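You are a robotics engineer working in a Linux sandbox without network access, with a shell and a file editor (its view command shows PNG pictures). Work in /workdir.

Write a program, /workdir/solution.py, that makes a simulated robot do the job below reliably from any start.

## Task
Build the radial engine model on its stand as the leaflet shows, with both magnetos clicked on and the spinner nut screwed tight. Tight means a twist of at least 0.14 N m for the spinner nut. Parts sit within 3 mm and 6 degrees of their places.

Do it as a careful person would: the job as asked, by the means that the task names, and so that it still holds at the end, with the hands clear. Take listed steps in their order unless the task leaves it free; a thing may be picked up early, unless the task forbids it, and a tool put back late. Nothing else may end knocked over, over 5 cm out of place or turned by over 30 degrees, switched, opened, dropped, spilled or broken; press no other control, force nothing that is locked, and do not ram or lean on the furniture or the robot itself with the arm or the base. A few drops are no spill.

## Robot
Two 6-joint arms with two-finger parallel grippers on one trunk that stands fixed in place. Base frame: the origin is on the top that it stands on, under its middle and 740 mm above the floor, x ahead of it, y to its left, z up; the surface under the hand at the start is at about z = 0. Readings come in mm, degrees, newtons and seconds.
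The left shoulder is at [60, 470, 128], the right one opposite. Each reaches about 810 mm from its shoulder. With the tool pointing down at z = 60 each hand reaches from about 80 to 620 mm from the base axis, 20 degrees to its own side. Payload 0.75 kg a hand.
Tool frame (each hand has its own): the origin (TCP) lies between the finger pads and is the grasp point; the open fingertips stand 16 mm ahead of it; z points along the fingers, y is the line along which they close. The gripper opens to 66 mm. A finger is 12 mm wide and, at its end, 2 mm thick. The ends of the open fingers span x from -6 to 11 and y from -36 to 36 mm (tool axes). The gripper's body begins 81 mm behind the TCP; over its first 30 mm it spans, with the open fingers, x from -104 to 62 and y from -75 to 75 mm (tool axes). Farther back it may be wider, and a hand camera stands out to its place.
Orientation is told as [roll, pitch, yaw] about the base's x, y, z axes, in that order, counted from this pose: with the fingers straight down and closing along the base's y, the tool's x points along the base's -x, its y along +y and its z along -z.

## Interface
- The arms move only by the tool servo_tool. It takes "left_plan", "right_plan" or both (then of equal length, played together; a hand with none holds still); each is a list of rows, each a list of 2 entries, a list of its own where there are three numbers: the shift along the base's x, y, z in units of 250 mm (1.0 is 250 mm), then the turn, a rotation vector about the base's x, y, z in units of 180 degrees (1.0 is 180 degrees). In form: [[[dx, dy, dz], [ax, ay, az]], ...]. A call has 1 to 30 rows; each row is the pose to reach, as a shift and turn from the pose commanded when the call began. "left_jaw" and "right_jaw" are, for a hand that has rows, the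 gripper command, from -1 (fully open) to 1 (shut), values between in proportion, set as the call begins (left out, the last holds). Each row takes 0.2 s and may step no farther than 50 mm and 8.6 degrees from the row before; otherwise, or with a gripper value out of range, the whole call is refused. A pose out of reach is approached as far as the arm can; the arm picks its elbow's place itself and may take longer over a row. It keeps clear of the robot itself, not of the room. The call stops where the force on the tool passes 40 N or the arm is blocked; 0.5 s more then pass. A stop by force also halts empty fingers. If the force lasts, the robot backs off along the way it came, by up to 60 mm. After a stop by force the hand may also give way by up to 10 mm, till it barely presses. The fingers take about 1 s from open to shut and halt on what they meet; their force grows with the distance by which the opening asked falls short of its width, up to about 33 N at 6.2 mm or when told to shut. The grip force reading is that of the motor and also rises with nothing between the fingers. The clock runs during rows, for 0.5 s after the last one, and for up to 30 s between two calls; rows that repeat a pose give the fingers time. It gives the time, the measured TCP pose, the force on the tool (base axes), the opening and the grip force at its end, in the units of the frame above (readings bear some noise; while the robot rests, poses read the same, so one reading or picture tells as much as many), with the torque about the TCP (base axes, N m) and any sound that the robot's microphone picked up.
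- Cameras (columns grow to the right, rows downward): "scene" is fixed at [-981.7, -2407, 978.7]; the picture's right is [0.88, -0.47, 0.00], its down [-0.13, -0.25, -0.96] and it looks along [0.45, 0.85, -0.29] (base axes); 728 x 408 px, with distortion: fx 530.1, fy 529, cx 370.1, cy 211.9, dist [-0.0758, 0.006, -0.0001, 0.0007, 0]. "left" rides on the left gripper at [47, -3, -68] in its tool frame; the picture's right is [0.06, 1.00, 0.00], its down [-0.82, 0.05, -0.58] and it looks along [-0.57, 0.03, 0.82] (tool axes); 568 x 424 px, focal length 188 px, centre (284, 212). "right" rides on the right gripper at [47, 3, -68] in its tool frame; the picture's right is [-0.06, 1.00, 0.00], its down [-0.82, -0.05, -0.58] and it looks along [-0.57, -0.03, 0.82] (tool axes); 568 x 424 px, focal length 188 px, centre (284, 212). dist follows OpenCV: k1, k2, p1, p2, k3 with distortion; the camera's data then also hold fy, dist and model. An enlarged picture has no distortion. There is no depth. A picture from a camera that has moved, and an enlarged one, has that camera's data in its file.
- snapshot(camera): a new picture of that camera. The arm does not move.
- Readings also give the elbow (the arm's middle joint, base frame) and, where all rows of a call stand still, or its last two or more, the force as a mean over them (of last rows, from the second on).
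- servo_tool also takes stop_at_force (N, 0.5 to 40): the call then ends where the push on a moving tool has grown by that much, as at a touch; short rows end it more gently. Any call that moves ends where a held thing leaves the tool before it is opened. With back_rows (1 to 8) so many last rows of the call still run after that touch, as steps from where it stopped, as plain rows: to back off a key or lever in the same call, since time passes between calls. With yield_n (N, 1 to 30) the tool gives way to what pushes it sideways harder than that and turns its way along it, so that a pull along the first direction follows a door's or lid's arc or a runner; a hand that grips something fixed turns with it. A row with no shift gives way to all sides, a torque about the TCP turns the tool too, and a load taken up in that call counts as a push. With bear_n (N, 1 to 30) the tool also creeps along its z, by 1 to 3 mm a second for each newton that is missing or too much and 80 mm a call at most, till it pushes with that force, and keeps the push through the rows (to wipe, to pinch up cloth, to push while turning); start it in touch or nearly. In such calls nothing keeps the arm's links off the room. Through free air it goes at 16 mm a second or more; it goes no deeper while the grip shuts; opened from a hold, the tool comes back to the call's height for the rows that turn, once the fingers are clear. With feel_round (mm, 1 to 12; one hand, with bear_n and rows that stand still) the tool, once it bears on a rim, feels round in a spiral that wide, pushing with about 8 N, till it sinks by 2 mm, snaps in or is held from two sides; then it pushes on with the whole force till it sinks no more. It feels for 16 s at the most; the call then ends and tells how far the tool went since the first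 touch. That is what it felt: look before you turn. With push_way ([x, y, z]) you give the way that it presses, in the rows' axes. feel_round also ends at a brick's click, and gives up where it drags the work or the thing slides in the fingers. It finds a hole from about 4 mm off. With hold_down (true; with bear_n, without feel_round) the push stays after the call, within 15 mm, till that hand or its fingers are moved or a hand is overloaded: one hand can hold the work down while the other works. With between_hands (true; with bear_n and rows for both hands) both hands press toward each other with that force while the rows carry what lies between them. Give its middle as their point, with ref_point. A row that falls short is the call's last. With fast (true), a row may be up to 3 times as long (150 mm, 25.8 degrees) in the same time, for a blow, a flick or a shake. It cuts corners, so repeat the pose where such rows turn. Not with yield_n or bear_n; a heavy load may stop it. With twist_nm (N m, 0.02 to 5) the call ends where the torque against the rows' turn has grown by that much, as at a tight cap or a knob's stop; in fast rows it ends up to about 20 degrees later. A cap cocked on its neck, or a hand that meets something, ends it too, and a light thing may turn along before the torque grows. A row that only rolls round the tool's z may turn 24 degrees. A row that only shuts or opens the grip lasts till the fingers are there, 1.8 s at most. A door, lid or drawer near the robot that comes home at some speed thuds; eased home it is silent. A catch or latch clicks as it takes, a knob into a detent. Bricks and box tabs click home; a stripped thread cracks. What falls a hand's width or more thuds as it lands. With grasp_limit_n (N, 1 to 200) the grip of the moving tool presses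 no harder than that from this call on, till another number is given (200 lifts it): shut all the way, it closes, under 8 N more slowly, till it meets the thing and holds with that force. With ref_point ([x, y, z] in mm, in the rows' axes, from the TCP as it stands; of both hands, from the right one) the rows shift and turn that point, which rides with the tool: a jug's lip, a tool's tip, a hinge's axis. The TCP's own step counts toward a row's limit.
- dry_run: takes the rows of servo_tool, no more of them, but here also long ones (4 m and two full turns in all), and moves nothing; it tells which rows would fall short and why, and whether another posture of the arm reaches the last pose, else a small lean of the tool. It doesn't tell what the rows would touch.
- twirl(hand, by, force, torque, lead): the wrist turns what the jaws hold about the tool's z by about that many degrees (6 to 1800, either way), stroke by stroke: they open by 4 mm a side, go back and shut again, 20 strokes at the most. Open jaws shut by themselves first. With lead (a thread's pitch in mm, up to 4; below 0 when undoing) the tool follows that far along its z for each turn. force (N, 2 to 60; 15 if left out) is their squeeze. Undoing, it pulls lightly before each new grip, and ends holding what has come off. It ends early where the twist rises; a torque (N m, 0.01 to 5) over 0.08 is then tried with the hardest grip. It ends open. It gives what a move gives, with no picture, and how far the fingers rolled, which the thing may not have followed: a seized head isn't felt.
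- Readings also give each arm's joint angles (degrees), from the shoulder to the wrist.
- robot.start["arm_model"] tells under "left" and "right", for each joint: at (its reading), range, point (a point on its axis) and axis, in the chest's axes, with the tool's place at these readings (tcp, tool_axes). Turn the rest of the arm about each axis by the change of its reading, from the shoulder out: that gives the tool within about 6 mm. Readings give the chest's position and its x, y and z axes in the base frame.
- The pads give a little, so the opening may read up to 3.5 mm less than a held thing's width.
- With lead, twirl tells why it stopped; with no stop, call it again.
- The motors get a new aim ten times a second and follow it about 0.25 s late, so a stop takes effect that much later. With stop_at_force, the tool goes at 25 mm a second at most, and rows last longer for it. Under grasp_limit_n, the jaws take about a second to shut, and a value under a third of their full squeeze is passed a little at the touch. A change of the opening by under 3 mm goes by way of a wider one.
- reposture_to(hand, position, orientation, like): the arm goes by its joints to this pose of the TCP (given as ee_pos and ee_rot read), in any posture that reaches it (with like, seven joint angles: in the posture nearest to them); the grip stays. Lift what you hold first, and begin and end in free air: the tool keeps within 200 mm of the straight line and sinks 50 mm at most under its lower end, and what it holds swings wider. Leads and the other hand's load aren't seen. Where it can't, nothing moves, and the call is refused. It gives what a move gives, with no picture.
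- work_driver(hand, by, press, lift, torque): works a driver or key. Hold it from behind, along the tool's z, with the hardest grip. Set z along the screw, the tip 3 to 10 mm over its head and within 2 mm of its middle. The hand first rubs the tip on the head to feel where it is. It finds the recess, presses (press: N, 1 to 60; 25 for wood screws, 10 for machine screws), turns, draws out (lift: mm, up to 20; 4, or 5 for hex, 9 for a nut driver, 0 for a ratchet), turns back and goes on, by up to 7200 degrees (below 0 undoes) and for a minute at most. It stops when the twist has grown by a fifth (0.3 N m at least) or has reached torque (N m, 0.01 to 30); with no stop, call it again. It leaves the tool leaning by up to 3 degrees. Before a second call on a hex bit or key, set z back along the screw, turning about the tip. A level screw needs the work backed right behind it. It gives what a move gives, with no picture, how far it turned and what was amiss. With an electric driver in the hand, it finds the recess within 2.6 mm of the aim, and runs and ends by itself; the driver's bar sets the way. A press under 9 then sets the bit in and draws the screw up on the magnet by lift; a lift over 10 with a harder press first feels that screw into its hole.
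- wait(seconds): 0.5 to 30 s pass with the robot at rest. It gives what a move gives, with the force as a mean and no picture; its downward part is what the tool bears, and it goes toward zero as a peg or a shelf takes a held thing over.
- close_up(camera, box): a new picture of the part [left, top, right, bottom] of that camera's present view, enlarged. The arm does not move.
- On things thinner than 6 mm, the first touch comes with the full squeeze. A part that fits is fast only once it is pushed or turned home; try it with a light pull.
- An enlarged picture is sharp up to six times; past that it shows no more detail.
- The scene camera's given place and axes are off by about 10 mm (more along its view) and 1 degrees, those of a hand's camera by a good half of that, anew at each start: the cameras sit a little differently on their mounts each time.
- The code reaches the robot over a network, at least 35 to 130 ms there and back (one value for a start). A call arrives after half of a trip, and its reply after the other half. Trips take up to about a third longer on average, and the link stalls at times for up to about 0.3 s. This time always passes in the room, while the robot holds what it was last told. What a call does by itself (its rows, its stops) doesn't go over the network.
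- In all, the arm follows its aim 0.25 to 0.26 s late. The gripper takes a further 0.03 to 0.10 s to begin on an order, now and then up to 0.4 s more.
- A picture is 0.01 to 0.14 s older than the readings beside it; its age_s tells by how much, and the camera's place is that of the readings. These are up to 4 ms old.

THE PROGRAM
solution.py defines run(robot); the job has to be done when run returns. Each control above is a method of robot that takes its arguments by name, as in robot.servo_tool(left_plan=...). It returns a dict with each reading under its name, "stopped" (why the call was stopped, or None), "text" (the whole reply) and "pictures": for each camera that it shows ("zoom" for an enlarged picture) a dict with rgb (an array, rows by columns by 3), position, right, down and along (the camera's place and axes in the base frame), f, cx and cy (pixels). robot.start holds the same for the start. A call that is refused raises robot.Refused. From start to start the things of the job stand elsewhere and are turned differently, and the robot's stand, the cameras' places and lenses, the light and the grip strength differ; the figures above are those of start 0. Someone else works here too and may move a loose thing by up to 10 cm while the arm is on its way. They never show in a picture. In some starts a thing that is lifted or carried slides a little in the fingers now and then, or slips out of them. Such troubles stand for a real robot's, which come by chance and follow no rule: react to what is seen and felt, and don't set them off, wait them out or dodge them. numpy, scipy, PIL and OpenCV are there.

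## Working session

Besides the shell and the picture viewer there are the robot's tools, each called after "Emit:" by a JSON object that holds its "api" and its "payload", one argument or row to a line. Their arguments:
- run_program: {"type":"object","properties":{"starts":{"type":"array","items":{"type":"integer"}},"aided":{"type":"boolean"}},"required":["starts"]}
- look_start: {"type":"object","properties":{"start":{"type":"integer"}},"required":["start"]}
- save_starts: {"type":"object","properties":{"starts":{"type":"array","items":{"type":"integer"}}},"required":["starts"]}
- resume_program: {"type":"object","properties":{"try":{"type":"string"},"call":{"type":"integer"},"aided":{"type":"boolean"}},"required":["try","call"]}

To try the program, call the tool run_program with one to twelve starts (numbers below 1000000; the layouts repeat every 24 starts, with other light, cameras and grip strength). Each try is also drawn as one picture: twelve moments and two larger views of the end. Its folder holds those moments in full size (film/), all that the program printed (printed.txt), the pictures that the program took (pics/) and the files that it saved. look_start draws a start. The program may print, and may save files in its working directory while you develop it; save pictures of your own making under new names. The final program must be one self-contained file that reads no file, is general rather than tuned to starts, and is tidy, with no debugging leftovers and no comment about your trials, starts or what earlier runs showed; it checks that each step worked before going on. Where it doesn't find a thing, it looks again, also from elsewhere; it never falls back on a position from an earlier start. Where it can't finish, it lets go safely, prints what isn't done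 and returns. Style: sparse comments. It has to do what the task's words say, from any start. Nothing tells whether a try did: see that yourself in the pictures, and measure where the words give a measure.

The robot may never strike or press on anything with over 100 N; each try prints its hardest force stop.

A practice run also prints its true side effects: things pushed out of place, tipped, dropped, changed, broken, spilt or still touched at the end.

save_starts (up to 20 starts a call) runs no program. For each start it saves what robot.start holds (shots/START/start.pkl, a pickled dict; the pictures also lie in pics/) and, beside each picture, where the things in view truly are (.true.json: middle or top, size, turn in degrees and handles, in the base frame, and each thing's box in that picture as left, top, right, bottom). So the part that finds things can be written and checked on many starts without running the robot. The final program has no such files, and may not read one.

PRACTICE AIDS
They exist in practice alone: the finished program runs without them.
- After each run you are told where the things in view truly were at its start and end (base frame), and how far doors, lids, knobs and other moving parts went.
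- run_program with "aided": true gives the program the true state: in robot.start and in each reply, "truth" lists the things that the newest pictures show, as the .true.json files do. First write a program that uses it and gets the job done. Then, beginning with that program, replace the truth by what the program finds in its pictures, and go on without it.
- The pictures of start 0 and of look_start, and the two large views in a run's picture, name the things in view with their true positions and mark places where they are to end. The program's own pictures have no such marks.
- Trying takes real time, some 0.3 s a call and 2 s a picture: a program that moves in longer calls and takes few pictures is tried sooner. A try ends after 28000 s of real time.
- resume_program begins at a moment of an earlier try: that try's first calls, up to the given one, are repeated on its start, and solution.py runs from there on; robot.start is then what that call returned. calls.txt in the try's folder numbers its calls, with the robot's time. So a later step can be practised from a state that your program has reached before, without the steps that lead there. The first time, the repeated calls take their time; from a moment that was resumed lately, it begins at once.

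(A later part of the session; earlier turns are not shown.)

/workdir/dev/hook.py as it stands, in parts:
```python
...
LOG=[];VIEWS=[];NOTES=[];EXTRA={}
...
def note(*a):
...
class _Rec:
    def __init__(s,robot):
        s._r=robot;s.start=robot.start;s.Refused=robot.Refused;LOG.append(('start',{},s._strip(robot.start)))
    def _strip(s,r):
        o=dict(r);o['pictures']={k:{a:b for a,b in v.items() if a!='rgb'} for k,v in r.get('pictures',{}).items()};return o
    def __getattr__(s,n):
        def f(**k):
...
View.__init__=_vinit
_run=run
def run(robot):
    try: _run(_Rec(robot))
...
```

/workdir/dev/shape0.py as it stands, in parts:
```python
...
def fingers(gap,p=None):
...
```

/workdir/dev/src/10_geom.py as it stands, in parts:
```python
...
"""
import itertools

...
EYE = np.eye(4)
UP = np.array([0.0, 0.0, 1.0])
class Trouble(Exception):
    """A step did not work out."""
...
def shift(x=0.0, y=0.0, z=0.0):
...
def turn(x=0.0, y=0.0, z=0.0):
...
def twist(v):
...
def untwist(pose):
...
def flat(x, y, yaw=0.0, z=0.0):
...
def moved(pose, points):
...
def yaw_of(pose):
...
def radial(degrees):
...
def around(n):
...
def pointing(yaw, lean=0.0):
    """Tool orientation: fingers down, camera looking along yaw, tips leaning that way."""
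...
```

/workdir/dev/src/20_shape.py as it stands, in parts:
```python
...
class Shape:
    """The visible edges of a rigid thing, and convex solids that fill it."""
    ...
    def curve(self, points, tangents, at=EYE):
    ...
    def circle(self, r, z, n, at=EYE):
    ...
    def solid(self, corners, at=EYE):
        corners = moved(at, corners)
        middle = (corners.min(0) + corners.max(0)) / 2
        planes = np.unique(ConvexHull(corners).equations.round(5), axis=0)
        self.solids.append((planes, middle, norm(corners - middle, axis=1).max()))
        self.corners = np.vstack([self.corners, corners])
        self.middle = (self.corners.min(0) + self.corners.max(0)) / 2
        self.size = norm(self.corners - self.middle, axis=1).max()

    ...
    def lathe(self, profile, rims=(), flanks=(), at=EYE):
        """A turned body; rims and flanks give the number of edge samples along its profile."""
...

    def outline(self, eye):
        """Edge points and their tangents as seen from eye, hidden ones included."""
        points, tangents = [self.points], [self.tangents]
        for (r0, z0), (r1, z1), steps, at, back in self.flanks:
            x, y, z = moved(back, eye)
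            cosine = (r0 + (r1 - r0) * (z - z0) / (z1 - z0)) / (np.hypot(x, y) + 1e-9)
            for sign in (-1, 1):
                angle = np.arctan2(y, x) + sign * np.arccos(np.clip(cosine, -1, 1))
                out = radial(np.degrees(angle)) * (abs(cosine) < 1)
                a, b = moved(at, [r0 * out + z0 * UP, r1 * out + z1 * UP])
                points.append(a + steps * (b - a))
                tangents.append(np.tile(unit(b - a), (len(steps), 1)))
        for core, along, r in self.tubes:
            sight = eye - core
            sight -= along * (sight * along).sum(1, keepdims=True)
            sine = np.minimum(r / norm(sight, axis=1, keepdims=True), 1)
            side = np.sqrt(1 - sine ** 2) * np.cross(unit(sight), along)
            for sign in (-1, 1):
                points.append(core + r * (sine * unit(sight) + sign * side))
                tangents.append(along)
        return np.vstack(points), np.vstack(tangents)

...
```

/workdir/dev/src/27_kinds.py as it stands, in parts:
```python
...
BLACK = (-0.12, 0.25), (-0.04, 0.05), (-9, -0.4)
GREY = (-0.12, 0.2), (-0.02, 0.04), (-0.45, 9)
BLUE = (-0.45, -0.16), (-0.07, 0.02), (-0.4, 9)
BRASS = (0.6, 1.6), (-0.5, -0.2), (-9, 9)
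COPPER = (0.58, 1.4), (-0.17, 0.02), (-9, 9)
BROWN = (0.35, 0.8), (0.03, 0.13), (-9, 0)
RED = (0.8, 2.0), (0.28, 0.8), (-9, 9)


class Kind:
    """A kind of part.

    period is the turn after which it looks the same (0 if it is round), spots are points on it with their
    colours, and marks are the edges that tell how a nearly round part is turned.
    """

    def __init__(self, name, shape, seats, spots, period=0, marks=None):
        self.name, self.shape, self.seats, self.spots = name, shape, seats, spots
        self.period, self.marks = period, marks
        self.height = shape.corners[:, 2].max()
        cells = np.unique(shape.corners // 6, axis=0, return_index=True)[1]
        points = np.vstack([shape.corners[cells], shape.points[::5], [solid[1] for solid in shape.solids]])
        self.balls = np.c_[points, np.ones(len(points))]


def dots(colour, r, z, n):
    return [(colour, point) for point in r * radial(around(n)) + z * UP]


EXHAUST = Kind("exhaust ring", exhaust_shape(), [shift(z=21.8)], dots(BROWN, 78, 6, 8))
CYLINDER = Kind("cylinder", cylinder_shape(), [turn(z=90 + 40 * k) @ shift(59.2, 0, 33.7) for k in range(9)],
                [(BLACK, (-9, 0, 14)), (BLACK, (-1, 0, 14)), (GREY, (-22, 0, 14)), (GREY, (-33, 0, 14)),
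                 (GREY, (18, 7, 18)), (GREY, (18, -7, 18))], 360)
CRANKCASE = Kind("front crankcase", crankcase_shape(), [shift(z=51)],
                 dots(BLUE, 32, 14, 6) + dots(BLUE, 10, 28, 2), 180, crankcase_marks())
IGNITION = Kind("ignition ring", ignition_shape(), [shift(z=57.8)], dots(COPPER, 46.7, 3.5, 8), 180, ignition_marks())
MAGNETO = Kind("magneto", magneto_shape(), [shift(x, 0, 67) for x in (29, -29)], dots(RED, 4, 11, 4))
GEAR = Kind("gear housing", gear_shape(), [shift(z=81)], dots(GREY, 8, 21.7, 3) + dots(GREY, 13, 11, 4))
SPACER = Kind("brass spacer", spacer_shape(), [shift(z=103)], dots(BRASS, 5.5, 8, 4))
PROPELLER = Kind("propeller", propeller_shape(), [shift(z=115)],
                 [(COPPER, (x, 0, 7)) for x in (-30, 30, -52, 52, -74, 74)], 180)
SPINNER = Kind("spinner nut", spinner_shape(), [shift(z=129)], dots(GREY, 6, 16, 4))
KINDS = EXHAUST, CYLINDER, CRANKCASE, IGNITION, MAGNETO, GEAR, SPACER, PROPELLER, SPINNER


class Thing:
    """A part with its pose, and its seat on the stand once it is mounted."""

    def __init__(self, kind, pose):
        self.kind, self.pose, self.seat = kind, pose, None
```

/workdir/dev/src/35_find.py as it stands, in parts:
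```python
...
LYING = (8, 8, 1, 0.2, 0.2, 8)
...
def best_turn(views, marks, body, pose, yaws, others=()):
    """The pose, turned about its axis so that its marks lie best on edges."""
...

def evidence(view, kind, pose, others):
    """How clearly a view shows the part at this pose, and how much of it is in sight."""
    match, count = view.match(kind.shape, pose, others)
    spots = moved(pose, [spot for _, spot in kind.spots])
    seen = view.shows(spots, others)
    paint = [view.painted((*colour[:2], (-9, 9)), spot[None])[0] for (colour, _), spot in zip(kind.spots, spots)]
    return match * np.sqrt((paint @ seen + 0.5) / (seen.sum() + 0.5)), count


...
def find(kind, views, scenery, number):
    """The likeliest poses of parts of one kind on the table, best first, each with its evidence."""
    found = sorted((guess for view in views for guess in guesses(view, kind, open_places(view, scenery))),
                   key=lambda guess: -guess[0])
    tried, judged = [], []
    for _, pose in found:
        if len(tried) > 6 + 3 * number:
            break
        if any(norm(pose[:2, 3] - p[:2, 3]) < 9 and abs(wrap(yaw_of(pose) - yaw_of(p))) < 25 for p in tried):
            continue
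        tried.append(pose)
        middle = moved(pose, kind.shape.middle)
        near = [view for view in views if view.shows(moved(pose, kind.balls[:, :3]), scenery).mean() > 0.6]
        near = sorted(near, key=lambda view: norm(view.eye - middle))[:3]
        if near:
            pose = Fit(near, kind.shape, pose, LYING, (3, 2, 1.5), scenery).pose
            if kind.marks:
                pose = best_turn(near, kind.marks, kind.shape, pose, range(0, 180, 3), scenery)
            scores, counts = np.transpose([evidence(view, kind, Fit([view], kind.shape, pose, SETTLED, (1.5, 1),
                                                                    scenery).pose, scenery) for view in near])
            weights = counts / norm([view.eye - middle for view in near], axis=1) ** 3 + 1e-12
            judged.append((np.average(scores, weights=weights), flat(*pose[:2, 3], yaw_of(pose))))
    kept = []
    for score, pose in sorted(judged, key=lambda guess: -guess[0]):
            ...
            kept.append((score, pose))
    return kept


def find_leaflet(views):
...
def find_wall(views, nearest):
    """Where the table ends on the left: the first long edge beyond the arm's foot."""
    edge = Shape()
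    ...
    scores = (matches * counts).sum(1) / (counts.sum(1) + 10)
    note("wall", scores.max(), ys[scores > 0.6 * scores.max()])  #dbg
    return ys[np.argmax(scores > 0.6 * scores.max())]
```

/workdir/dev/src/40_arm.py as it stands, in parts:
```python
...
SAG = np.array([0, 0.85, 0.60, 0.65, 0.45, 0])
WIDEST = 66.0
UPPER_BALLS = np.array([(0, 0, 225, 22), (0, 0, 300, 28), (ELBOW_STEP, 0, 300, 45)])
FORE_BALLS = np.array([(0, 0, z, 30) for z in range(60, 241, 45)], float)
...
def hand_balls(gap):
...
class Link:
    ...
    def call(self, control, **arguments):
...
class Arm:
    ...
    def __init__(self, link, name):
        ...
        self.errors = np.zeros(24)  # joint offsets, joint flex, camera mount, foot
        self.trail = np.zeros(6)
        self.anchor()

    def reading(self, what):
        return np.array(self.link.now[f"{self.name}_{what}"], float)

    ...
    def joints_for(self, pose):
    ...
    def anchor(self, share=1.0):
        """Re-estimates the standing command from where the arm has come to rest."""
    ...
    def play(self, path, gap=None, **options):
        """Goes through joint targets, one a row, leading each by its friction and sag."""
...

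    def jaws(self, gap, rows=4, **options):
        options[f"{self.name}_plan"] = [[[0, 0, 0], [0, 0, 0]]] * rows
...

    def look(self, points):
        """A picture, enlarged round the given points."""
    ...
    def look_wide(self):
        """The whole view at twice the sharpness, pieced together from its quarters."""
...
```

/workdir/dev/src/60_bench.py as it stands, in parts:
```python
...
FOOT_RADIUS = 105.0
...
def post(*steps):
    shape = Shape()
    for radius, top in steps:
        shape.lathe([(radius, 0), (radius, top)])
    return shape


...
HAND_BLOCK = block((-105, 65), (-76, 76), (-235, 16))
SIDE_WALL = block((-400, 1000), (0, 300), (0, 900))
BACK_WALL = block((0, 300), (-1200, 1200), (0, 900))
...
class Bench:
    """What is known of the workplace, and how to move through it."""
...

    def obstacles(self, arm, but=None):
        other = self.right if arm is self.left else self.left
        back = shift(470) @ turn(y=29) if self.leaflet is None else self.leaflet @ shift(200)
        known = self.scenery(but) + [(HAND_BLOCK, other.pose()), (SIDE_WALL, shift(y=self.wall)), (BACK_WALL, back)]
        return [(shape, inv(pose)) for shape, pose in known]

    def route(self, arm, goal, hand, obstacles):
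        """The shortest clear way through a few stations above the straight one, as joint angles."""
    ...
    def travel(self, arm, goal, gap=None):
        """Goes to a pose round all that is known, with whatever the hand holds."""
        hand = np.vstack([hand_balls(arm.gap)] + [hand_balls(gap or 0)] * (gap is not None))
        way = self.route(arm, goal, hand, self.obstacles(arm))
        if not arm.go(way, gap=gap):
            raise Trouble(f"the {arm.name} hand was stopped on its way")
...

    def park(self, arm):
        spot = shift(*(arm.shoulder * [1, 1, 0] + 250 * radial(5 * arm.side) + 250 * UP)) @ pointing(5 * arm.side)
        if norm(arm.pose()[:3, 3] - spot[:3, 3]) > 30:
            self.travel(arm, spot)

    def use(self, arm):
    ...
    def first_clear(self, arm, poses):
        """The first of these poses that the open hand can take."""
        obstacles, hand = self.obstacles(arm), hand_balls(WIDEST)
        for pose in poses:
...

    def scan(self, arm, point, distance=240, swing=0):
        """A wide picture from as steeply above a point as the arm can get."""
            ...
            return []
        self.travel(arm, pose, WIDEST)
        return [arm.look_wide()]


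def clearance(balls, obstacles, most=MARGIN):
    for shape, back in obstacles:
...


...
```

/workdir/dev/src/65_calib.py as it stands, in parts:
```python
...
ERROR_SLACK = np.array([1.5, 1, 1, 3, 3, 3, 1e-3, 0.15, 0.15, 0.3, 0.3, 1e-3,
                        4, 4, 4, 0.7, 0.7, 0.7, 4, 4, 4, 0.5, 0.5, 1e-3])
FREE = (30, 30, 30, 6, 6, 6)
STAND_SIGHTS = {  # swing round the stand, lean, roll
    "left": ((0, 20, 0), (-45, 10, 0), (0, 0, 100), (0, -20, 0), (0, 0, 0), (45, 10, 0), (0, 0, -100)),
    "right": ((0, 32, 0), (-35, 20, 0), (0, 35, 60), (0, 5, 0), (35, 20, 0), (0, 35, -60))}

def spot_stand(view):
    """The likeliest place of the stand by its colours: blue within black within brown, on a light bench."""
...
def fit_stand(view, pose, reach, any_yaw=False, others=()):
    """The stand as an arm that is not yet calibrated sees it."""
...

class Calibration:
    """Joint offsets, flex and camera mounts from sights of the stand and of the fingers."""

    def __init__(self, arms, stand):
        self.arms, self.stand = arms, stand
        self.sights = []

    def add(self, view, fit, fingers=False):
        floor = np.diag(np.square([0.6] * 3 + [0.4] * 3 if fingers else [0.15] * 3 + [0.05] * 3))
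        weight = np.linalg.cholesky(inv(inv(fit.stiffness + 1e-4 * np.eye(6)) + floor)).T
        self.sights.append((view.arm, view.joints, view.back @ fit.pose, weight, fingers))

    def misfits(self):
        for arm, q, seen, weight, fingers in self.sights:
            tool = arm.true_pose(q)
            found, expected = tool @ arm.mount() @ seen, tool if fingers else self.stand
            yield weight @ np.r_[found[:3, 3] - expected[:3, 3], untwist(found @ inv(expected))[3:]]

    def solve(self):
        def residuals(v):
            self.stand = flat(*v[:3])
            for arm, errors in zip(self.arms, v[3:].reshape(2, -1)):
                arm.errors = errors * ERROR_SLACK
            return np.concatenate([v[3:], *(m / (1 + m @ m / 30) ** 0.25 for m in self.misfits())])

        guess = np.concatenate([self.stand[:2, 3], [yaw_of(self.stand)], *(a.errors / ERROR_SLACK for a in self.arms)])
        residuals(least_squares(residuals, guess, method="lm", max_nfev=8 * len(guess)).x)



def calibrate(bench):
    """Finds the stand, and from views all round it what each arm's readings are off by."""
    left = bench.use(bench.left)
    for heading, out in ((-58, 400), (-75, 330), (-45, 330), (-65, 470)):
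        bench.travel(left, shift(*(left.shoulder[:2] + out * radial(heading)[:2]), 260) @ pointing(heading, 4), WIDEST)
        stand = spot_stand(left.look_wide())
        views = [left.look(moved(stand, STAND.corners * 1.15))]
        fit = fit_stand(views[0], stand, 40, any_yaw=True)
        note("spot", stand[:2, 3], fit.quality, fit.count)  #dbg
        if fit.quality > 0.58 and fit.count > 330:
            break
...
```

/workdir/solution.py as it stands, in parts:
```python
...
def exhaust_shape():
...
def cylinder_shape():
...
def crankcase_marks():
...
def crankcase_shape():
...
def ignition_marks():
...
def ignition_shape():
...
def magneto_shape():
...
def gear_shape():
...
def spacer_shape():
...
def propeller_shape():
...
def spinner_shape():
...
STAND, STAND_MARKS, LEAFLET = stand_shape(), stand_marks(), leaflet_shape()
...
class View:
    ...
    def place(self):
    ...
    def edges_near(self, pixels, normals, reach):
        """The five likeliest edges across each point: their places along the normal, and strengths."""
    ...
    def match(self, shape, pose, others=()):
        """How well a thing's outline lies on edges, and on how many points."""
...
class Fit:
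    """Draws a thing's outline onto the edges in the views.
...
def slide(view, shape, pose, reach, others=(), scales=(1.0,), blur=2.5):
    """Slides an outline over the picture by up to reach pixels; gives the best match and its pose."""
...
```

```bash
cd /workdir/dev; python3 - <<'E'
p='src/35_find.py';s=open(p).read()
s=s.replace('''            pose = Fit(near, kind.shape, pose, LYING, (3, 2, 1.5), scenery).pose
            if kind.marks:
                pose = best_turn(near, kind.marks, kind.shape, pose, range(0, 180, 3), scenery)
''','''            pose = fit_lying(near, kind, pose, scenery, (3, 2, 1.5)).pose
''').replace('''def evidence(''','''def fit_lying(views, kind, pose, others, widths):
    fit = Fit(views, kind.shape, pose, LYING, widths, others)
    if kind.marks:
        pose = best_turn(views, kind.marks, kind.shape, fit.pose, range(-90, 90, 3), others)
        fit = Fit(views, kind.shape, flat(*pose[:2, 3], yaw_of(pose)), LYING, widths, others)
    return fit


def evidence(''').replace("0.6 * scores.max()","0.75 * scores.max()")
open(p,'w').write(s)

p='src/20_shape.py';s=open(p).read()
s=s.replace('''    def outline(self, eye):''','''    def add(self, shape, at=EYE):
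        self.curve(shape.points, shape.tangents, at)
        self.flanks += [(a, b, steps, at @ place, inv(at @ place)) for a, b, steps, place, _ in shape.flanks]
        self.tubes += [(moved(at, core), along @ at[:3, :3].T, r) for core, along, r in shape.tubes]
        self.solids += [(planes @ inv(at), moved(at, middle), size) for planes, middle, size in shape.solids]
        self.enclose(moved(at, shape.corners))

    def outline(self, eye):''').replace('''        self.corners = np.vstack([self.corners, corners])
''','''        self.enclose(corners)

    def enclose(self, corners):
        self.corners = np.vstack([self.corners, corners])
''')
open(p,'w').write(s)

p='src/27_kinds.py';s=open(p).read()
a=s.index("class Kind");b=s.index("KINDS =")
s=s[:a]+'''class Kind:
    """A kind of part.

    seats are its places on the stand. It is lowered onto one from the height over, and first meets the
    stand at the height entry. spots are points on it with their colours, period is the turn after which
    it looks the same (0 if it is round), and marks are the edges that tell how a nearly round part is turned.
    """

    def __init__(self, name, shape, seats, over, entry, grips, spots, period=0, marks=None, key=(0, 0, 0)):
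        self.name, self.shape, self.seats, self.over, self.entry = name, shape, seats, over, entry
        self.grips, self.spots, self.period, self.marks, self.key = grips, spots, period, marks, key
        self.turns = [turn(z=yaw) for yaw in range(0, 360, period or 15)]
        cells = np.unique(shape.corners // 6, axis=0, return_index=True)[1]
        points = np.vstack([shape.corners[cells], shape.points[::5], [solid[1] for solid in shape.solids]])
        self.balls = np.c_[points, np.ones(len(points))]


def grips(x, y, tips, width, yaws, leans=(-30, -20, -10, 0, 10, 20, 28, 36), cost=0.0, at=EYE):
    """Ways to hold a part at x, y with the fingertips at that height on it."""
    heights = [tips + 5 * abs(sine) + (15.6 - PAD[2]) * cosine for cosine, sine, _ in radial(leans)]
    return [Grip(at @ shift(x, y, z) @ pointing(yaw, lean) @ shift(*-PAD), width, cost + (lean / 18) ** 2)
            for yaw in yaws for lean, z in zip(leans, heights)]


def dots(colour, r, z, n):
    return [(colour, point) for point in r * radial(around(n)) + z * UP]


EXHAUST = Kind("exhaust ring", exhaust_shape(), [shift(z=21.8)], 134, 8,
               grips(77.9, 0, 2.2, 12, (90, -90)), dots(BROWN, 78, 6, 8))
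CYLINDER = Kind("cylinder", cylinder_shape(), [turn(z=90 + 40 * k) @ shift(59.2, 0, 33.7) for k in range(9)], 45, 11,
                grips(17, 0, 9, 26.5, (180,)) + grips(17, 0, 9, 26.5, (0,), cost=2.0),
                [(BLACK, (-9, 0, 14)), (BLACK, (-1, 0, 14)), (GREY, (-22, 0, 14)), (GREY, (-33, 0, 14)),
                 (GREY, (18, 7, 18)), (GREY, (18, -7, 18))], 360, key=(-28.2, 0, 7))
CRANKCASE = Kind("front crankcase", crankcase_shape(), [shift(z=51)], 104, 87,
                 grips(0, 0, 18.5, 34, range(-45, 46, 15)), dots(BLUE, 32, 14, 6) + dots(BLUE, 10, 28, 2),
                 180, crankcase_marks())
IGNITION = Kind("ignition ring", ignition_shape(), [shift(z=57.8)], 98, 10,
                grips(0, 52, 9, 13, (90, -90)) + grips(0, 51, 11.5, 13, (0, 180), cost=0.5),
                dots(COPPER, 46.7, 3.5, 8), 180, ignition_marks())
MAGNETO = Kind("magneto", magneto_shape(), [shift(x, 0, 67) for x in (29, -29)], 40, 12,
               grips(0, 0, 7, 16, (0,)), dots(RED, 4, 11, 4))
GEAR = Kind("gear housing", gear_shape(), [shift(z=81)], 74, 57,
            grips(0, 0, 2.5, 37, (0,)), dots(GREY, 8, 21.7, 3) + dots(GREY, 13, 11, 4))
SPACER = Kind("brass spacer", spacer_shape(), [shift(z=103)], 52, 35,
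              grips(0, 0, 3, 18, (0,)), dots(BRASS, 5.5, 8, 4))
PROPELLER = Kind("propeller", propeller_shape(), [shift(z=115)], 40, 23, grips(0, 0, 4, 28, (-25, -12, 0, 12, 25)),
                 [(COPPER, (x, 0, 7)) for x in (-30, 30, -52, 52, -74, 74)], 180)
SPINNER = Kind("spinner nut", spinner_shape(), [shift(z=129)], 27, 9,
               grips(-PAD[0], 0, 2, 27, (0,), (0,)), dots(GREY, 6, 16, 4))
'''+s[b:]
s=s.replace('''(0.28, 0.8), (-9, 9)
''','''(0.28, 0.8), (-9, 9)

PAD = np.array([4.0, 0.0, 11.0])  # where the fingers press, in tool axes
Grip = collections.namedtuple("Grip", "tool width cost")
''')
open(p,'w').write(s)
p='src/10_geom.py';s=open(p).read()
s=s.replace("import itertools","import collections\nimport itertools")
open(p,'w').write(s)

p='src/40_arm.py';s=open(p).read()
s=s.replace('''    def jaws(''','''    def glide(self, *poses, step=10.0, start=None, rest=2, **options):
        """Goes in straight lines through the poses, by about step mm a row."""
        path = []
        for a, b in zip((self.pose() if start is None else start, *poses), poses):
            move = untwist(inv(a) @ b)
            rows = int(max(norm(move[:3]) / step, norm(move[3:]) / 4)) + 1
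            path += [self.joints_for(a @ twist(move * k / rows)) for k in range(1, rows + 1)]
        return self.play(path + path[-1:] * rest, **options)

    def settle(self, goal, point, within):
        """Homes in on a pose until a point that rides with the tool is that near, sideways.

        Friction swallows small steps, so each try backs every joint off and comes in again the same way.
        """
        q = self.joints_for(goal)
        onward = self.joints_for(shift(z=-10) @ goal) - q
        back = BACK_OFF * np.where(np.where(abs(onward) > 0.15, onward, self.trail) < 0, 1, -1)
        for k in range(9):
            miss = moved(goal, point) - moved(self.pose(), point)
            tilt = norm(untwist(inv(goal) @ self.pose())[3:])
            note("   settle", miss, tilt, self.joints() - q)  #dbg
            if norm(miss * [1, 1, 0.35]) < within * (1 + k / 10) and tilt < 1.5 * within:
                return
            self.anchor(0.65 if k else 1)
            if not self.play([q + share * back for share in (1, 1, 0.5, 0.25, 0.1, 0, 0)]):
                raise Trouble(f"the {self.name} hand met something")

    def jaws(''').replace('''WIDEST = 66.0
''','''BACK_OFF = np.array([0.5, 0.5, 0.5, 0.7, 0.7, 1.0])
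WIDEST = 66.0
''').replace('''        self.trail = np.zeros(6)
        self.anchor()

    def reading''','''        self.trail = np.zeros(6)
        self.held = self.hold = self.grip = None  # the thing in the fingers, its pose in tool axes, its grip
        self.anchor()

    def reading''')
open(p,'w').write(s)

p='src/60_bench.py';s=open(p).read()
s=s.replace("shape.lathe([(radius, 0), (radius, top)])","shape.lathe([(radius, -20), (radius, top)])")
s=s.replace('''        way = self.route(arm, goal, hand, self.obstacles(arm))
''','''        if arm.held:
            load = arm.held.kind.balls
            hand = np.vstack([hand, np.c_[moved(arm.hold, load[:, :3]), load[:, 3]]])
        way = self.route(arm, goal, hand, self.obstacles(arm, arm.held))
''').replace("obstacles, hand = self.obstacles(arm), hand_balls(WIDEST)","obstacles, hand = self.obstacles(arm, arm.held), hand_balls(WIDEST)").replace('''        self.travel(arm, pose, WIDEST)
        return [arm.look_wide()]''','''        self.travel(arm, pose, None if arm.held else WIDEST)
        return [arm.look_wide()]''').replace('''    def obstacles(self''','''    def loose(self, kind):
        return [thing for thing in self.things if thing.kind is kind and thing.seat is None]

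    def free_seats(self, kind):
        return [seat for seat in kind.seats if not any(thing.seat is seat for thing in self.things)]

    def model(self):
        """The stand with all that is mounted on it."""
        shape = Shape()
        shape.add(STAND)
        for thing in self.things:
            if thing.seat is not None:
                shape.add(thing.kind.shape, inv(self.stand) @ thing.pose)
        return shape

    def move_stand(self, pose):
        for thing in self.things:
            if thing.seat is not None:
                thing.pose = pose @ inv(self.stand) @ thing.pose
        self.stand = pose

    def obstacles(self''')
open(p,'w').write(s)

p='src/65_calib.py';s=open(p).read()
s=s[:s.index("class Calibration")]+'''class Calibration:
    """Joint offsets, flex, camera mounts and footing of the arms, from sights of the stand."""

    def __init__(self, arms, stand):
        self.arms, self.stand = arms, stand
        self.sights = []

    def add(self, view, fit):
        floor = np.diag(np.square([0.15] * 3 + [0.05] * 3))
        weight = np.linalg.cholesky(inv(inv(fit.stiffness + 1e-4 * np.eye(6)) + floor)).T
        self.sights.append((view, view.back @ fit.pose, weight))

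    def misfits(self):
        for view, seen, weight in self.sights:
            view.place()
            found = view.pose @ seen
            yield weight @ np.r_[found[:3, 3] - self.stand[:3, 3], untwist(found @ inv(self.stand))[3:]]

    def solve(self):
        def residuals(v):
            self.stand = flat(*v[:3])
            for arm, errors in zip(self.arms, v[3:].reshape(2, -1)):
                arm.errors = errors * ERROR_SLACK
            return np.concatenate([v[3:], *(m / (1 + m @ m / 30) ** 0.25 for m in self.misfits())])

        guess = np.concatenate([self.stand[:2, 3], [yaw_of(self.stand)], *(a.errors / ERROR_SLACK for a in self.arms)])
        residuals(least_squares(residuals, guess, method="lm", max_nfev=8 * len(guess)).x)


def first_sight(bench):
    left = bench.use(bench.left)
    for heading, out in ((-58, 400), (-75, 330), (-45, 330), (-65, 470)):
        bench.travel(left, shift(*(left.shoulder + out * radial(heading))[:2], 260) @ pointing(heading, 4), WIDEST)
        stand = spot_stand(left.look_wide())
        view = left.look(moved(stand, STAND.corners * 1.15))
        fit = fit_stand(view, stand, 40, any_yaw=True)
        note("spot", stand[:2, 3], fit.quality, fit.count)  #dbg
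        if fit.quality > 0.58 and fit.count > 330:
            return view, fit
    raise Trouble("the stand was not found")


def calibrate(bench):
    """Finds the stand, and from views all round it what each arm's readings are off by."""
    view, fit = first_sight(bench)
    bench.stand = flat(*fit.pose[:2, 3], yaw_of(fit.pose))
    calibration = Calibration(bench.arms, bench.stand)
    calibration.add(view, fit)
    for name, swing, lean, roll in STAND_SIGHTS:
        arm = bench.use(getattr(bench, name))
        middle = moved(bench.stand, 45 * UP)
        facing = pointing(arm.heading(middle) + swing, lean) @ turn(z=roll)
        poses = (shift(*(middle - moved(facing @ arm.mount(), far * UP))) @ facing for far in range(230, 520, 15))
        pose = bench.first_clear(arm, (pose for pose in poses if pose[2, 3] > 175))
        if pose is not None:
            bench.travel(arm, pose, WIDEST)
            view = arm.look(moved(bench.stand, STAND.corners * 1.15))
            fit = fit_stand(view, bench.stand, 50)
            if fit.quality < 0.58:
                raise Trouble("the stand is not where it was seen")
            calibration.add(view, fit)
            calibration.solve()
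            bench.stand = calibration.stand
    note("misfits", np.array([norm(m) for m in calibration.misfits()]), abs(bench.right.errors / ERROR_SLACK).max())  #dbg
    if max(norm(misfit) for misfit in calibration.misfits()) > 9:
        raise Trouble("the views of the stand disagree")
    views = [view for view, _, _ in calibration.sights]
    bench.stand = best_turn(views, STAND_MARKS, STAND, bench.stand, range(0, 360, 40))
    note("stand", untwist(bench.stand))  #dbg
'''
a=s.index("STAND_SIGHTS = {");b=s.index("def spot_stand")
s=s[:a]+'''STAND_SIGHTS = (  # arm, swing round the stand, lean, roll
    ("left", 0, 20, 0), ("left", -45, 10, 0), ("left", 0, 0, 100), ("left", 0, -20, 0), ("left", 45, 10, 0),
    ("left", 0, 0, -100), ("right", 0, 32, 0), ("right", -35, 20, 0), ("right", 0, 35, 60), ("right", 0, 5, 0),
    ("right", 35, 20, 0), ("right", 0, 35, -60), ("left", 0, 0, 0))


'''+s[b:]
open(p,'w').write(s)
E
cat > src/70_survey.py <<'E'


# ---------------------------------------------------------------- keeping track of things

SURVEY = (("left", 170, 70), ("left", 150, 290), ("left", 400, 250), ("left", 480, 470), ("left", 230, 470),
          ("right", 540, -240), ("right", 400, -60), ("right", 170, -60), ("right", 140, -230), ("right", 330, -290))
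PLAIN_TO_FAINT = EXHAUST, CYLINDER, CRANKCASE, IGNITION, PROPELLER, MAGNETO, SPACER, GEAR, SPINNER
LIKELY, CLEAR = 0.24, 0.4


def nearer_arm(bench, point):
    return min(bench.arms, key=lambda arm: norm(arm.shoulder[:2] - point[:2]))


def take_stock(bench, kind, views):
    """Adds the parts of a kind that the views show and that are still missing; doubtful ones get a closer look."""
    missing = len(kind.seats) - sum(thing.kind is kind for thing in bench.things)
    found = find(kind, views, bench.scenery(), missing) if missing else []
    note(kind.name, [(round(float(s), 2), p[:2, 3].round()) for s, p in found[:missing + 1]])  #dbg
    rival = found[missing][0] if len(found) > missing else 0
    sure = []
    for score, pose in found[:missing + 2]:
        if score > max(CLEAR, rival + 0.12):
            sure.append((1 + score, pose))
        elif score > LIKELY and sum(s > 0.55 for s, _ in sure) < missing:
            arm = bench.use(nearer_arm(bench, pose[:3, 3]))
            closer = [view for swing in (-25, 25) for view in bench.scan(arm, pose[:3, 3], 110, swing)]
            again = [(s, p) for s, p in find(kind, closer, bench.scenery(), 1) if norm((p - pose)[:2, 3]) < 20]
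            note("  closer", [(round(float(s), 2), p[:2, 3].round()) for s, p in again])  #dbg
            sure += [(s, p) for s, p in again[:1] if s > CLEAR]
    bench.things += [Thing(kind, pose) for _, pose in sorted(sure, key=lambda guess: -guess[0])[:missing]]


def survey(bench, swing=0):
    views = [view for name, *point in SURVEY for view in bench.scan(bench.use(getattr(bench, name)), point, 240, swing)]
    bench.leaflet = find_leaflet(views)
    bench.wall = find_wall([view for view in views if view.arm is bench.left], bench.left.shoulder[1] + FOOT_RADIUS)
    for kind in PLAIN_TO_FAINT:
        take_stock(bench, kind, views)


def see_lying(bench, arm, thing):
    """Where a part lies exactly, or None if it is not there."""
    kind, scenery = thing.kind, bench.scenery(thing)
    view = arm.look(widened(kind.shape, thing.pose, 10))
    scale = view.focal / norm(view.eye - thing.pose[:3, 3])
    pose = slide(view, kind.shape, thing.pose, 8 * scale, scenery)[1]
    sight = pose[:3, 3] - view.eye
    pose = flat(*(view.eye - sight * view.eye[2] / sight[2])[:2], yaw_of(pose))
    fit = fit_lying([view], kind, pose, scenery, (5, 3, 2, 1.5))
    score = evidence(view, kind, fit.pose, scenery)[0]
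    note("  lying", kind.name, score, fit.quality, untwist(fit.pose), untwist(inv(thing.pose) @ fit.pose))  #dbg
    show(view, kind.shape, fit.pose)  #dbg
    return fit.pose if score > 0.3 else None


def see_held(arm):
    """Measures how the part sits in the fingers."""
    kind = arm.held.kind
    if arm.gap < arm.grip.width - 5:
        raise Trouble(f"the {kind.name} is not in the fingers")
    view = arm.look(widened(kind.shape, arm.pose() @ arm.hold, 8))
    about = view.tool @ shift(*PAD)
    fit = Fit([view], kind.shape, view.tool @ arm.hold, (3, 0.6, 3, 2, 6, 2), (8, 5, 3, 2, 1.5), about=about)
    score = evidence(view, kind, fit.pose, ())[0]
    note("  held", arm.gap, score, fit.quality, untwist(inv(about) @ fit.pose @ inv(view.tool @ arm.hold) @ about))  #dbg
    show(view, kind.shape, fit.pose)  #dbg
    arm.hold = inv(view.tool) @ fit.pose


def see_stand(bench, arm):
    """The stand's pose as this hand sees it from where it is."""
    model = bench.model()
    view = arm.look(moved(bench.stand, model.corners))
    others = [(arm.held.kind.shape, view.tool @ arm.hold)] if arm.held else []
    fit = Fit([view], model, bench.stand, (2, 2, 0.6, 0.1, 0.1, 1.5), (4, 2.5, 1.5, 1), others)
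    note("  stand", view.match(model, fit.pose, others), fit.quality, untwist(inv(bench.stand) @ fit.pose))  #dbg
    show(view, model, fit.pose, others)  #dbg
    bench.move_stand(flat(*fit.pose[:2, 3], yaw_of(fit.pose)))
    return fit.pose


def widened(shape, pose, by):
    return (moved(pose, shape.corners)[:, None] + by * np.vstack([np.eye(3), -np.eye(3)])).reshape(-1, 3)
E
cat > src/80_work.py <<'E'


# ---------------------------------------------------------------- handling

Plan = collections.namedtuple("Plan", "cost arm thing grip taken seat goal")
SPREAD, RELEASE = 12.0, 7.0  # how much wider than a part the fingers open to take it and to let it go
RING_DROP = 4.5  # the black plate leaves no room for a finger inside the seated exhaust ring


def strain(arm, poses, gap, obstacles):
    """How awkward a run of tool poses is; infinite where the arm cannot take them."""
    leeway = min(arm.leeway(pose) for pose in poses)
    if leeway < 1:
        return np.inf
    joints = [arm.joints_for(pose) for pose in poses]
    balls = np.vstack([arm.balls(q, hand_balls(gap)) for q in joints])
    balls[:, 3] *= 1.1
    room = clearance(balls, obstacles, 8)
    if room < 0.3:
        return np.inf
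    return 8 / (leeway + 3) + (8 - room) ** 2 / 16 + (joints[0][5] / 170) ** 2 + (joints[0][3] / 50) ** 2


def approach(tool):
    """From a grasp on the table, the two poses through which the hand comes and leaves."""
    return shift(z=18) @ tool, shift(z=18) @ tool @ shift(z=38 / tool[2, 2])


def plan(bench, things, goals, rise, drop=0.0):
    """The easiest way to bring one of the things to one of the goals, which are pairs of seat and pose."""
    kind, best = things[0].kind, Plan(np.inf, *[None] * 6)
    for arm in bench.arms:
        around_goal = bench.obstacles(arm, things[0] if len(things) == 1 else None, parked=True)
        around_thing = [bench.obstacles(arm, thing, parked=True) for thing in things]
        for grip in sorted(kind.grips, key=lambda grip: grip.cost):
            if grip.cost >= best.cost:
                break
            takes, gives = [], []
            for (thing, obstacles), turned in itertools.product(zip(things, around_thing), kind.turns):
                tool = thing.pose @ turned @ grip.tool
                takes.append((strain(arm, (tool, *approach(tool)), grip.width + SPREAD, obstacles), thing, turned))
            take, thing, taken = min(takes, key=lambda option: option[0])
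            if grip.cost + take >= best.cost:
                continue
            for (seat, goal), turned in itertools.product(goals, kind.turns):
                poses = [shift(z=z) @ goal @ turned @ grip.tool for z in np.linspace(drop, rise, 4)]
                gives.append((strain(arm, poses, grip.width + RELEASE, around_goal), seat, goal @ turned))
            give, seat, goal = min(gives, key=lambda option: option[0])
            if grip.cost + take + give < best.cost:
                best = Plan(grip.cost + take + give, arm, thing, grip, taken, seat, goal)
    return best


def pick(bench, job):
    """Takes the part up; gives False, with the part's place corrected, if it does not lie as planned."""
    arm, thing, grip = bench.use(job.arm), job.thing, job.grip
    bench.travel(arm, approach(thing.pose @ job.taken @ grip.tool)[1], WIDEST)
    seen = see_lying(bench, arm, thing)
    if seen is None:
        raise Trouble(f"the {thing.kind.name} is not where it was")
    change, thing.pose = untwist(inv(thing.pose) @ seen), seen
    if norm(change[:3]) > 10 or abs(change[5]) > 8:
        return False
    tool = seen @ job.taken @ grip.tool
    near, above = approach(tool)
    arm.glide(above, gap=grip.width + SPREAD)
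    arm.glide(near)
    arm.settle(near, PAD, 1.0)
    arm.anchor()
    arm.glide(tool, step=5)
    miss = untwist(inv(tool) @ arm.pose())
    arm.jaws(0, rows=5)
    note("  grasp", miss, untwist(inv(tool) @ arm.pose()), arm.gap, arm.reading("gripper_force"))  #dbg
    arm.held, arm.grip, arm.hold = thing, grip, inv(arm.pose()) @ seen @ job.taken
    arm.hold[1, 3] = inv(grip.tool)[1, 3]
    arm.glide(near, above, rest=1)
    see_held(arm)
    return True


def height_over(arm, goal):
    kind = arm.held.kind
    return (moved(inv(goal) @ arm.pose() @ arm.hold, kind.key) - kind.key)[2]


def lower(arm, goal, heights, step):
    """Lowers the held part through these heights over its goal, as long as it keeps up."""
    for a, b in zip(heights, heights[1:]):
        arm.glide(goal @ shift(z=b) @ inv(arm.hold), step=step, start=goal @ shift(z=a) @ inv(arm.hold))
        note("  lower", b, untwist(inv(goal) @ arm.pose() @ arm.hold), arm.reading("force"), arm.gap)  #dbg
        if height_over(arm, goal) > max(b, 0) + 3:
            return False
    return True


def let_go(arm, rise):
    arm.held.pose = arm.pose() @ arm.hold
    arm.jaws(arm.grip.width + RELEASE)
    arm.held = None
    arm.glide(shift(z=8) @ arm.pose(), step=4, rest=0)
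    arm.glide(shift(z=rise - 8) @ arm.pose(), step=15)
    arm.anchor()


def mount(bench, job):
    arm, thing, kind = job.arm, job.thing, job.thing.kind
    seat = inv(bench.stand) @ job.goal
    bench.travel(arm, bench.stand @ seat @ shift(z=kind.over) @ inv(arm.hold))
    see_held(arm)
    goal = see_stand(bench, arm) @ seat
    ready = kind.entry + 6
    arm.glide(goal @ shift(z=ready) @ inv(arm.hold))
    see_held(arm)
    goal = see_stand(bench, arm) @ seat
    arm.settle(goal @ shift(z=ready) @ inv(arm.hold), moved(arm.hold, kind.key), 0.35)
    end = RING_DROP if kind is EXHAUST else 3 if kind is SPINNER else -3
    heights = [ready, *np.arange(kind.entry - 9, 6, -22), end]
    lower(arm, goal, heights, 3.5)
    if kind is MAGNETO:
        for depth in range(-7, -30, -4):
            lower(arm, goal, [depth + 4, depth], 3)
            if "click" in bench.link.now["text"]:
                break
        lower(arm, goal, [depth, -2], 5)
    if kind is SPINNER:
        for _ in range(3):
            reply = bench.link.call("twirl", hand=arm.name, by=1800, force=15, torque=0.2, lead=2)
            note(untwist(inv(goal) @ arm.pose() @ arm.hold))  #dbg
            break
        arm.anchor()
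    let_go(arm, max(kind.over - 10, 35))
    thing.seat, thing.pose = job.seat, bench.stand @ seat
    arm.jaws(WIDEST)
    see_stand(bench, arm)


def build(bench):
    for kind in KINDS:
        while bench.free_seats(kind):
            checkpoint(bench)  #dbg
            goals = [(seat, bench.stand @ seat) for seat in bench.free_seats(kind)]
            if kind is CYLINDER and len(goals) == len(kind.seats):
                goals = goals[:1]
            job = plan(bench, bench.loose(kind), goals, kind.over, RING_DROP * (kind is EXHAUST))
            if job.arm is None:
                raise Trouble(f"no way was found to mount the {kind.name}")
            note("PLAN", kind.name, job.cost, job.arm.name, job.grip.cost, job.thing.pose[:2, 3])  #dbg
            if pick(bench, job):
                mount(bench, job)


def run(robot):
    bench = Bench(robot)
    if not restore(bench):  #dbg
        for _ in range(3):
            try:
                calibrate(bench)
                break
            except Trouble as trouble:
                note(trouble)
        survey(bench)
    build(bench)
E
python3 - <<'E'
p='src/60_bench.py';s=open(p).read()
s=s.replace('''    def obstacles(self, arm, but=None):
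        other = self.right if arm is self.left else self.left
''','''    def obstacles(self, arm, but=None, parked=False):
        other = self.right if arm is self.left else self.left
''').replace("[(HAND_BLOCK, other.pose()), (SIDE_WALL, shift(y=self.wall)), (BACK_WALL, back)]","[(SIDE_WALL, shift(y=self.wall)), (BACK_WALL, back),\n                                     (HAND_BLOCK, parking(other) if parked else other.pose())]")
s=s.replace('''        spot = shift(*(arm.shoulder * [1, 1, 0] + 250 * radial(5 * arm.side) + 250 * UP)) @ pointing(5 * arm.side)
        if norm(arm.pose()[:3, 3] - spot[:3, 3]) > 30:
            self.travel(arm, spot)
''','''        if norm((arm.pose() - parking(arm))[:3, 3]) > 30:
            self.travel(arm, parking(arm))
''').replace('''def clearance(balls''','''def parking(arm):
    return shift(*(arm.shoulder + 250 * radial(5 * arm.side))[:2], 250) @ pointing(5 * arm.side)


def clearance(balls''')
open(p,'w').write(s)
s=open('hook.py').read()
s=s.replace("_run=run\n",'''def show(v,shape,pose,others=()):
    if not LOG: return
    im=np.ascontiguousarray(v.rgb[...,::-1]);P,u,n=v.outline(shape,pose,others)
    if len(P):
        c,st=v.edges_near(u,n,3);w=(st*np.exp(-.5*(c-(u*n).sum(1,keepdims=True))**2)).sum(1)
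        for p,ww in zip(u,w): cv2.circle(im,tuple(int(x) for x in p*16),12,(0,255,0) if ww>.3 else (0,0,255),-1,cv2.LINE_AA,4)
    VIEWS[v.id].setdefault('shown',[]).append((pose,cv2.imencode('.jpg',cv2.rotate(im,cv2.ROTATE_180))[1]))
def _state(b):
    return dict(errors=[a.errors for a in b.arms],arm=[(a.command,a.trail,a.given_mount) for a in b.arms],stand=b.stand,leaflet=b.leaflet,wall=b.wall,
        things=[(KINDS.index(t.kind),t.pose,None if t.seat is None else [s is t.seat for s in t.kind.seats].index(True)) for t in b.things])
def checkpoint(b):
    EXTRA.setdefault('check',{})[len(LOG)-1]=_state(b)
def load_state(b,s):
    for a,e,m in zip(b.arms,s['errors'],s['arm']): a.errors=e;a.command,a.trail,a.given_mount=m
    b.stand,b.leaflet,b.wall=s['stand'],s['leaflet'],s['wall'];b.things=[]
    for k,p,i in s['things']:
        t=Thing(KINDS[k],p);t.seat=None if i is None else t.kind.seats[i];b.things.append(t)
def restore(b):
    if RESUME: load_state(b,RESUME[1])
    return bool(RESUME)
RESUME=None
_run=run
''').replace("s._r=robot;s.start=robot.start;s.Refused=robot.Refused;LOG.append(('start',{},s._strip(robot.start)))","""s._r=robot;s.start=robot.start;s.Refused=robot.Refused
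        if RESUME:
            s.start={**RESUME[0],**robot.start,'pictures':{k:dict(v,rgb=np.zeros((424,568,3))) for k,v in RESUME[0]['pictures'].items()}}
        LOG.append(('start',{},s._strip(s.start)))""")
open('hook.py','w').write(s)
E
cat > res.py <<'E'
# res.py run call : append resume state to solution.py
import sys,glob,pickle
d=sorted(glob.glob('/workdir/runs/'+sys.argv[1]+'*'))[0];log,v,ex=pickle.load(open(d+'/log.pkl','rb'));c=int(sys.argv[2])
now=[l[2] for l in log[:c+1] if 'left_ee_pos' in l[2]][-1]
open('/workdir/solution.py','a').write('RESUME=_pk.loads(%r)\n'%pickle.dumps(({**log[0][2],**now,'pictures':log[0][2]['pictures']},ex['check'][c])))
E
./build.sh
```

```text
(no output)
```

Emit:
{"api": "run_program", "payload": {
  "starts": [4]
}}

```text
start 4: the program ran to its end; ended at 623 s after 383 calls; force stops 0; side effects: re cyl5 is still touched; picture: runs/012_start4/film.png
truly, at the start (base frame, mm): engine stand middle [342.0, 28.0, 69.0], turned -89.0 degrees; exhaust ring middle [415.0, -224.0, 6.0], turned -93.0 degrees; engine cylinder middle [121.0, 105.0, 15.0], turned -20.0 degrees; engine cylinder middle [241.0, 381.0, 15.0], turned -71.0 degrees; engine cylinder middle [253.0, 282.0, 15.0], turned 145.0 degrees; engine cylinder middle [258.0, 192.0, 15.0], turned -167.0 degrees; engine cylinder middle [184.0, -3.0, 15.0], turned -90.0 degrees; engine cylinder middle [103.0, 250.0, 15.0], turned -105.0 degrees; engine cylinder middle [394.0, 152.0, 15.0], turned 6.0 degrees; engine cylinder middle [343.0, 270.0, 15.0], turned 73.0 degrees; engine cylinder middle [504.0, 375.0, 15.0], turned -85.0 degrees; front crankcase middle [260.0, -129.0, 15.0], turned -103.0 degrees; ignition ring middle [217.0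, -279.0, 10.0], turned -44.0 degrees; brass spacer middle [599.0, -256.0, 6.0], turned -110.0 degrees; wooden propeller middle [471.0, -8.0, 7.0], turned -89.0 degrees; magneto middle [343.0, -346.0, 11.0], turned 16.0 degrees
truly, at the end (base frame, mm): engine stand middle [322.0, 50.0, 69.0], turned -89.0 degrees; exhaust ring middle [322.0, 50.0, 28.0], turned -65.0 degrees; engine cylinder middle [333.0, -7.0, 49.0], turned -78.0 degrees; engine cylinder middle [366.0, 88.0, 49.0], turned 40.0 degrees; engine cylinder middle [381.0, 51.0, 49.0], turned 0.0 degrees; engine cylinder middle [292.0, 101.0, 49.0], turned 120.0 degrees; engine cylinder middle [293.0, -1.0, 49.0], turned -119.0 degrees; engine cylinder middle [103.0, 249.0, 71.0], turned -105.0 degrees; engine cylinder middle [267.0, 29.0, 49.0], turned -159.0 degrees; engine cylinder middle [266.0, 70.0, 49.0], turned 161.0 degrees; engine cylinder middle [331.0, 108.0, 49.0], turned 80.0 degrees; front crankcase middle [260.0, -129.0, 15.0], turned -103.0 degrees; ignition ring middle [217.0, -279.0, 10.0], turned -44.0 degrees; gear housing middle [169.0, 214.0, 11.0], turned -123.0 degrees; brass spacer middle [599.0, -256.0, 6.0], turned -110.0 degrees; wooden propeller middle [471.0, -8.0, 7.0], turned -89.0 degrees
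ne 1456, in run
    build(bench)
    ~~~~~^^^^^^^
  File "solution.py", line 1443, in build
    mount(bench, job)
    ~~~~~^^^^^^^^^^^^
  File "solution.py", line 1402, in mount
    bench.travel(arm, bench.stand @ seat @ shift(z=kind.over) @ inv(arm.hold))
    ~~~~~~~~~~~~^^^^^^^^^^^^^^^^^^^^^^^^^^^^^^^^^^^^^^^^^^^^^^^^^^^^^^^^^^^^^^
  File "solution.py", line 1054, in travel
    way = self.route(arm, goal, hand, self.obstacles(arm, arm.held))
  File "solution.py", line 1032, in route
    raise Trouble(f"the {arm.name} hand has no clear way")
<run_path>.Trouble: the left hand has no clear way
```

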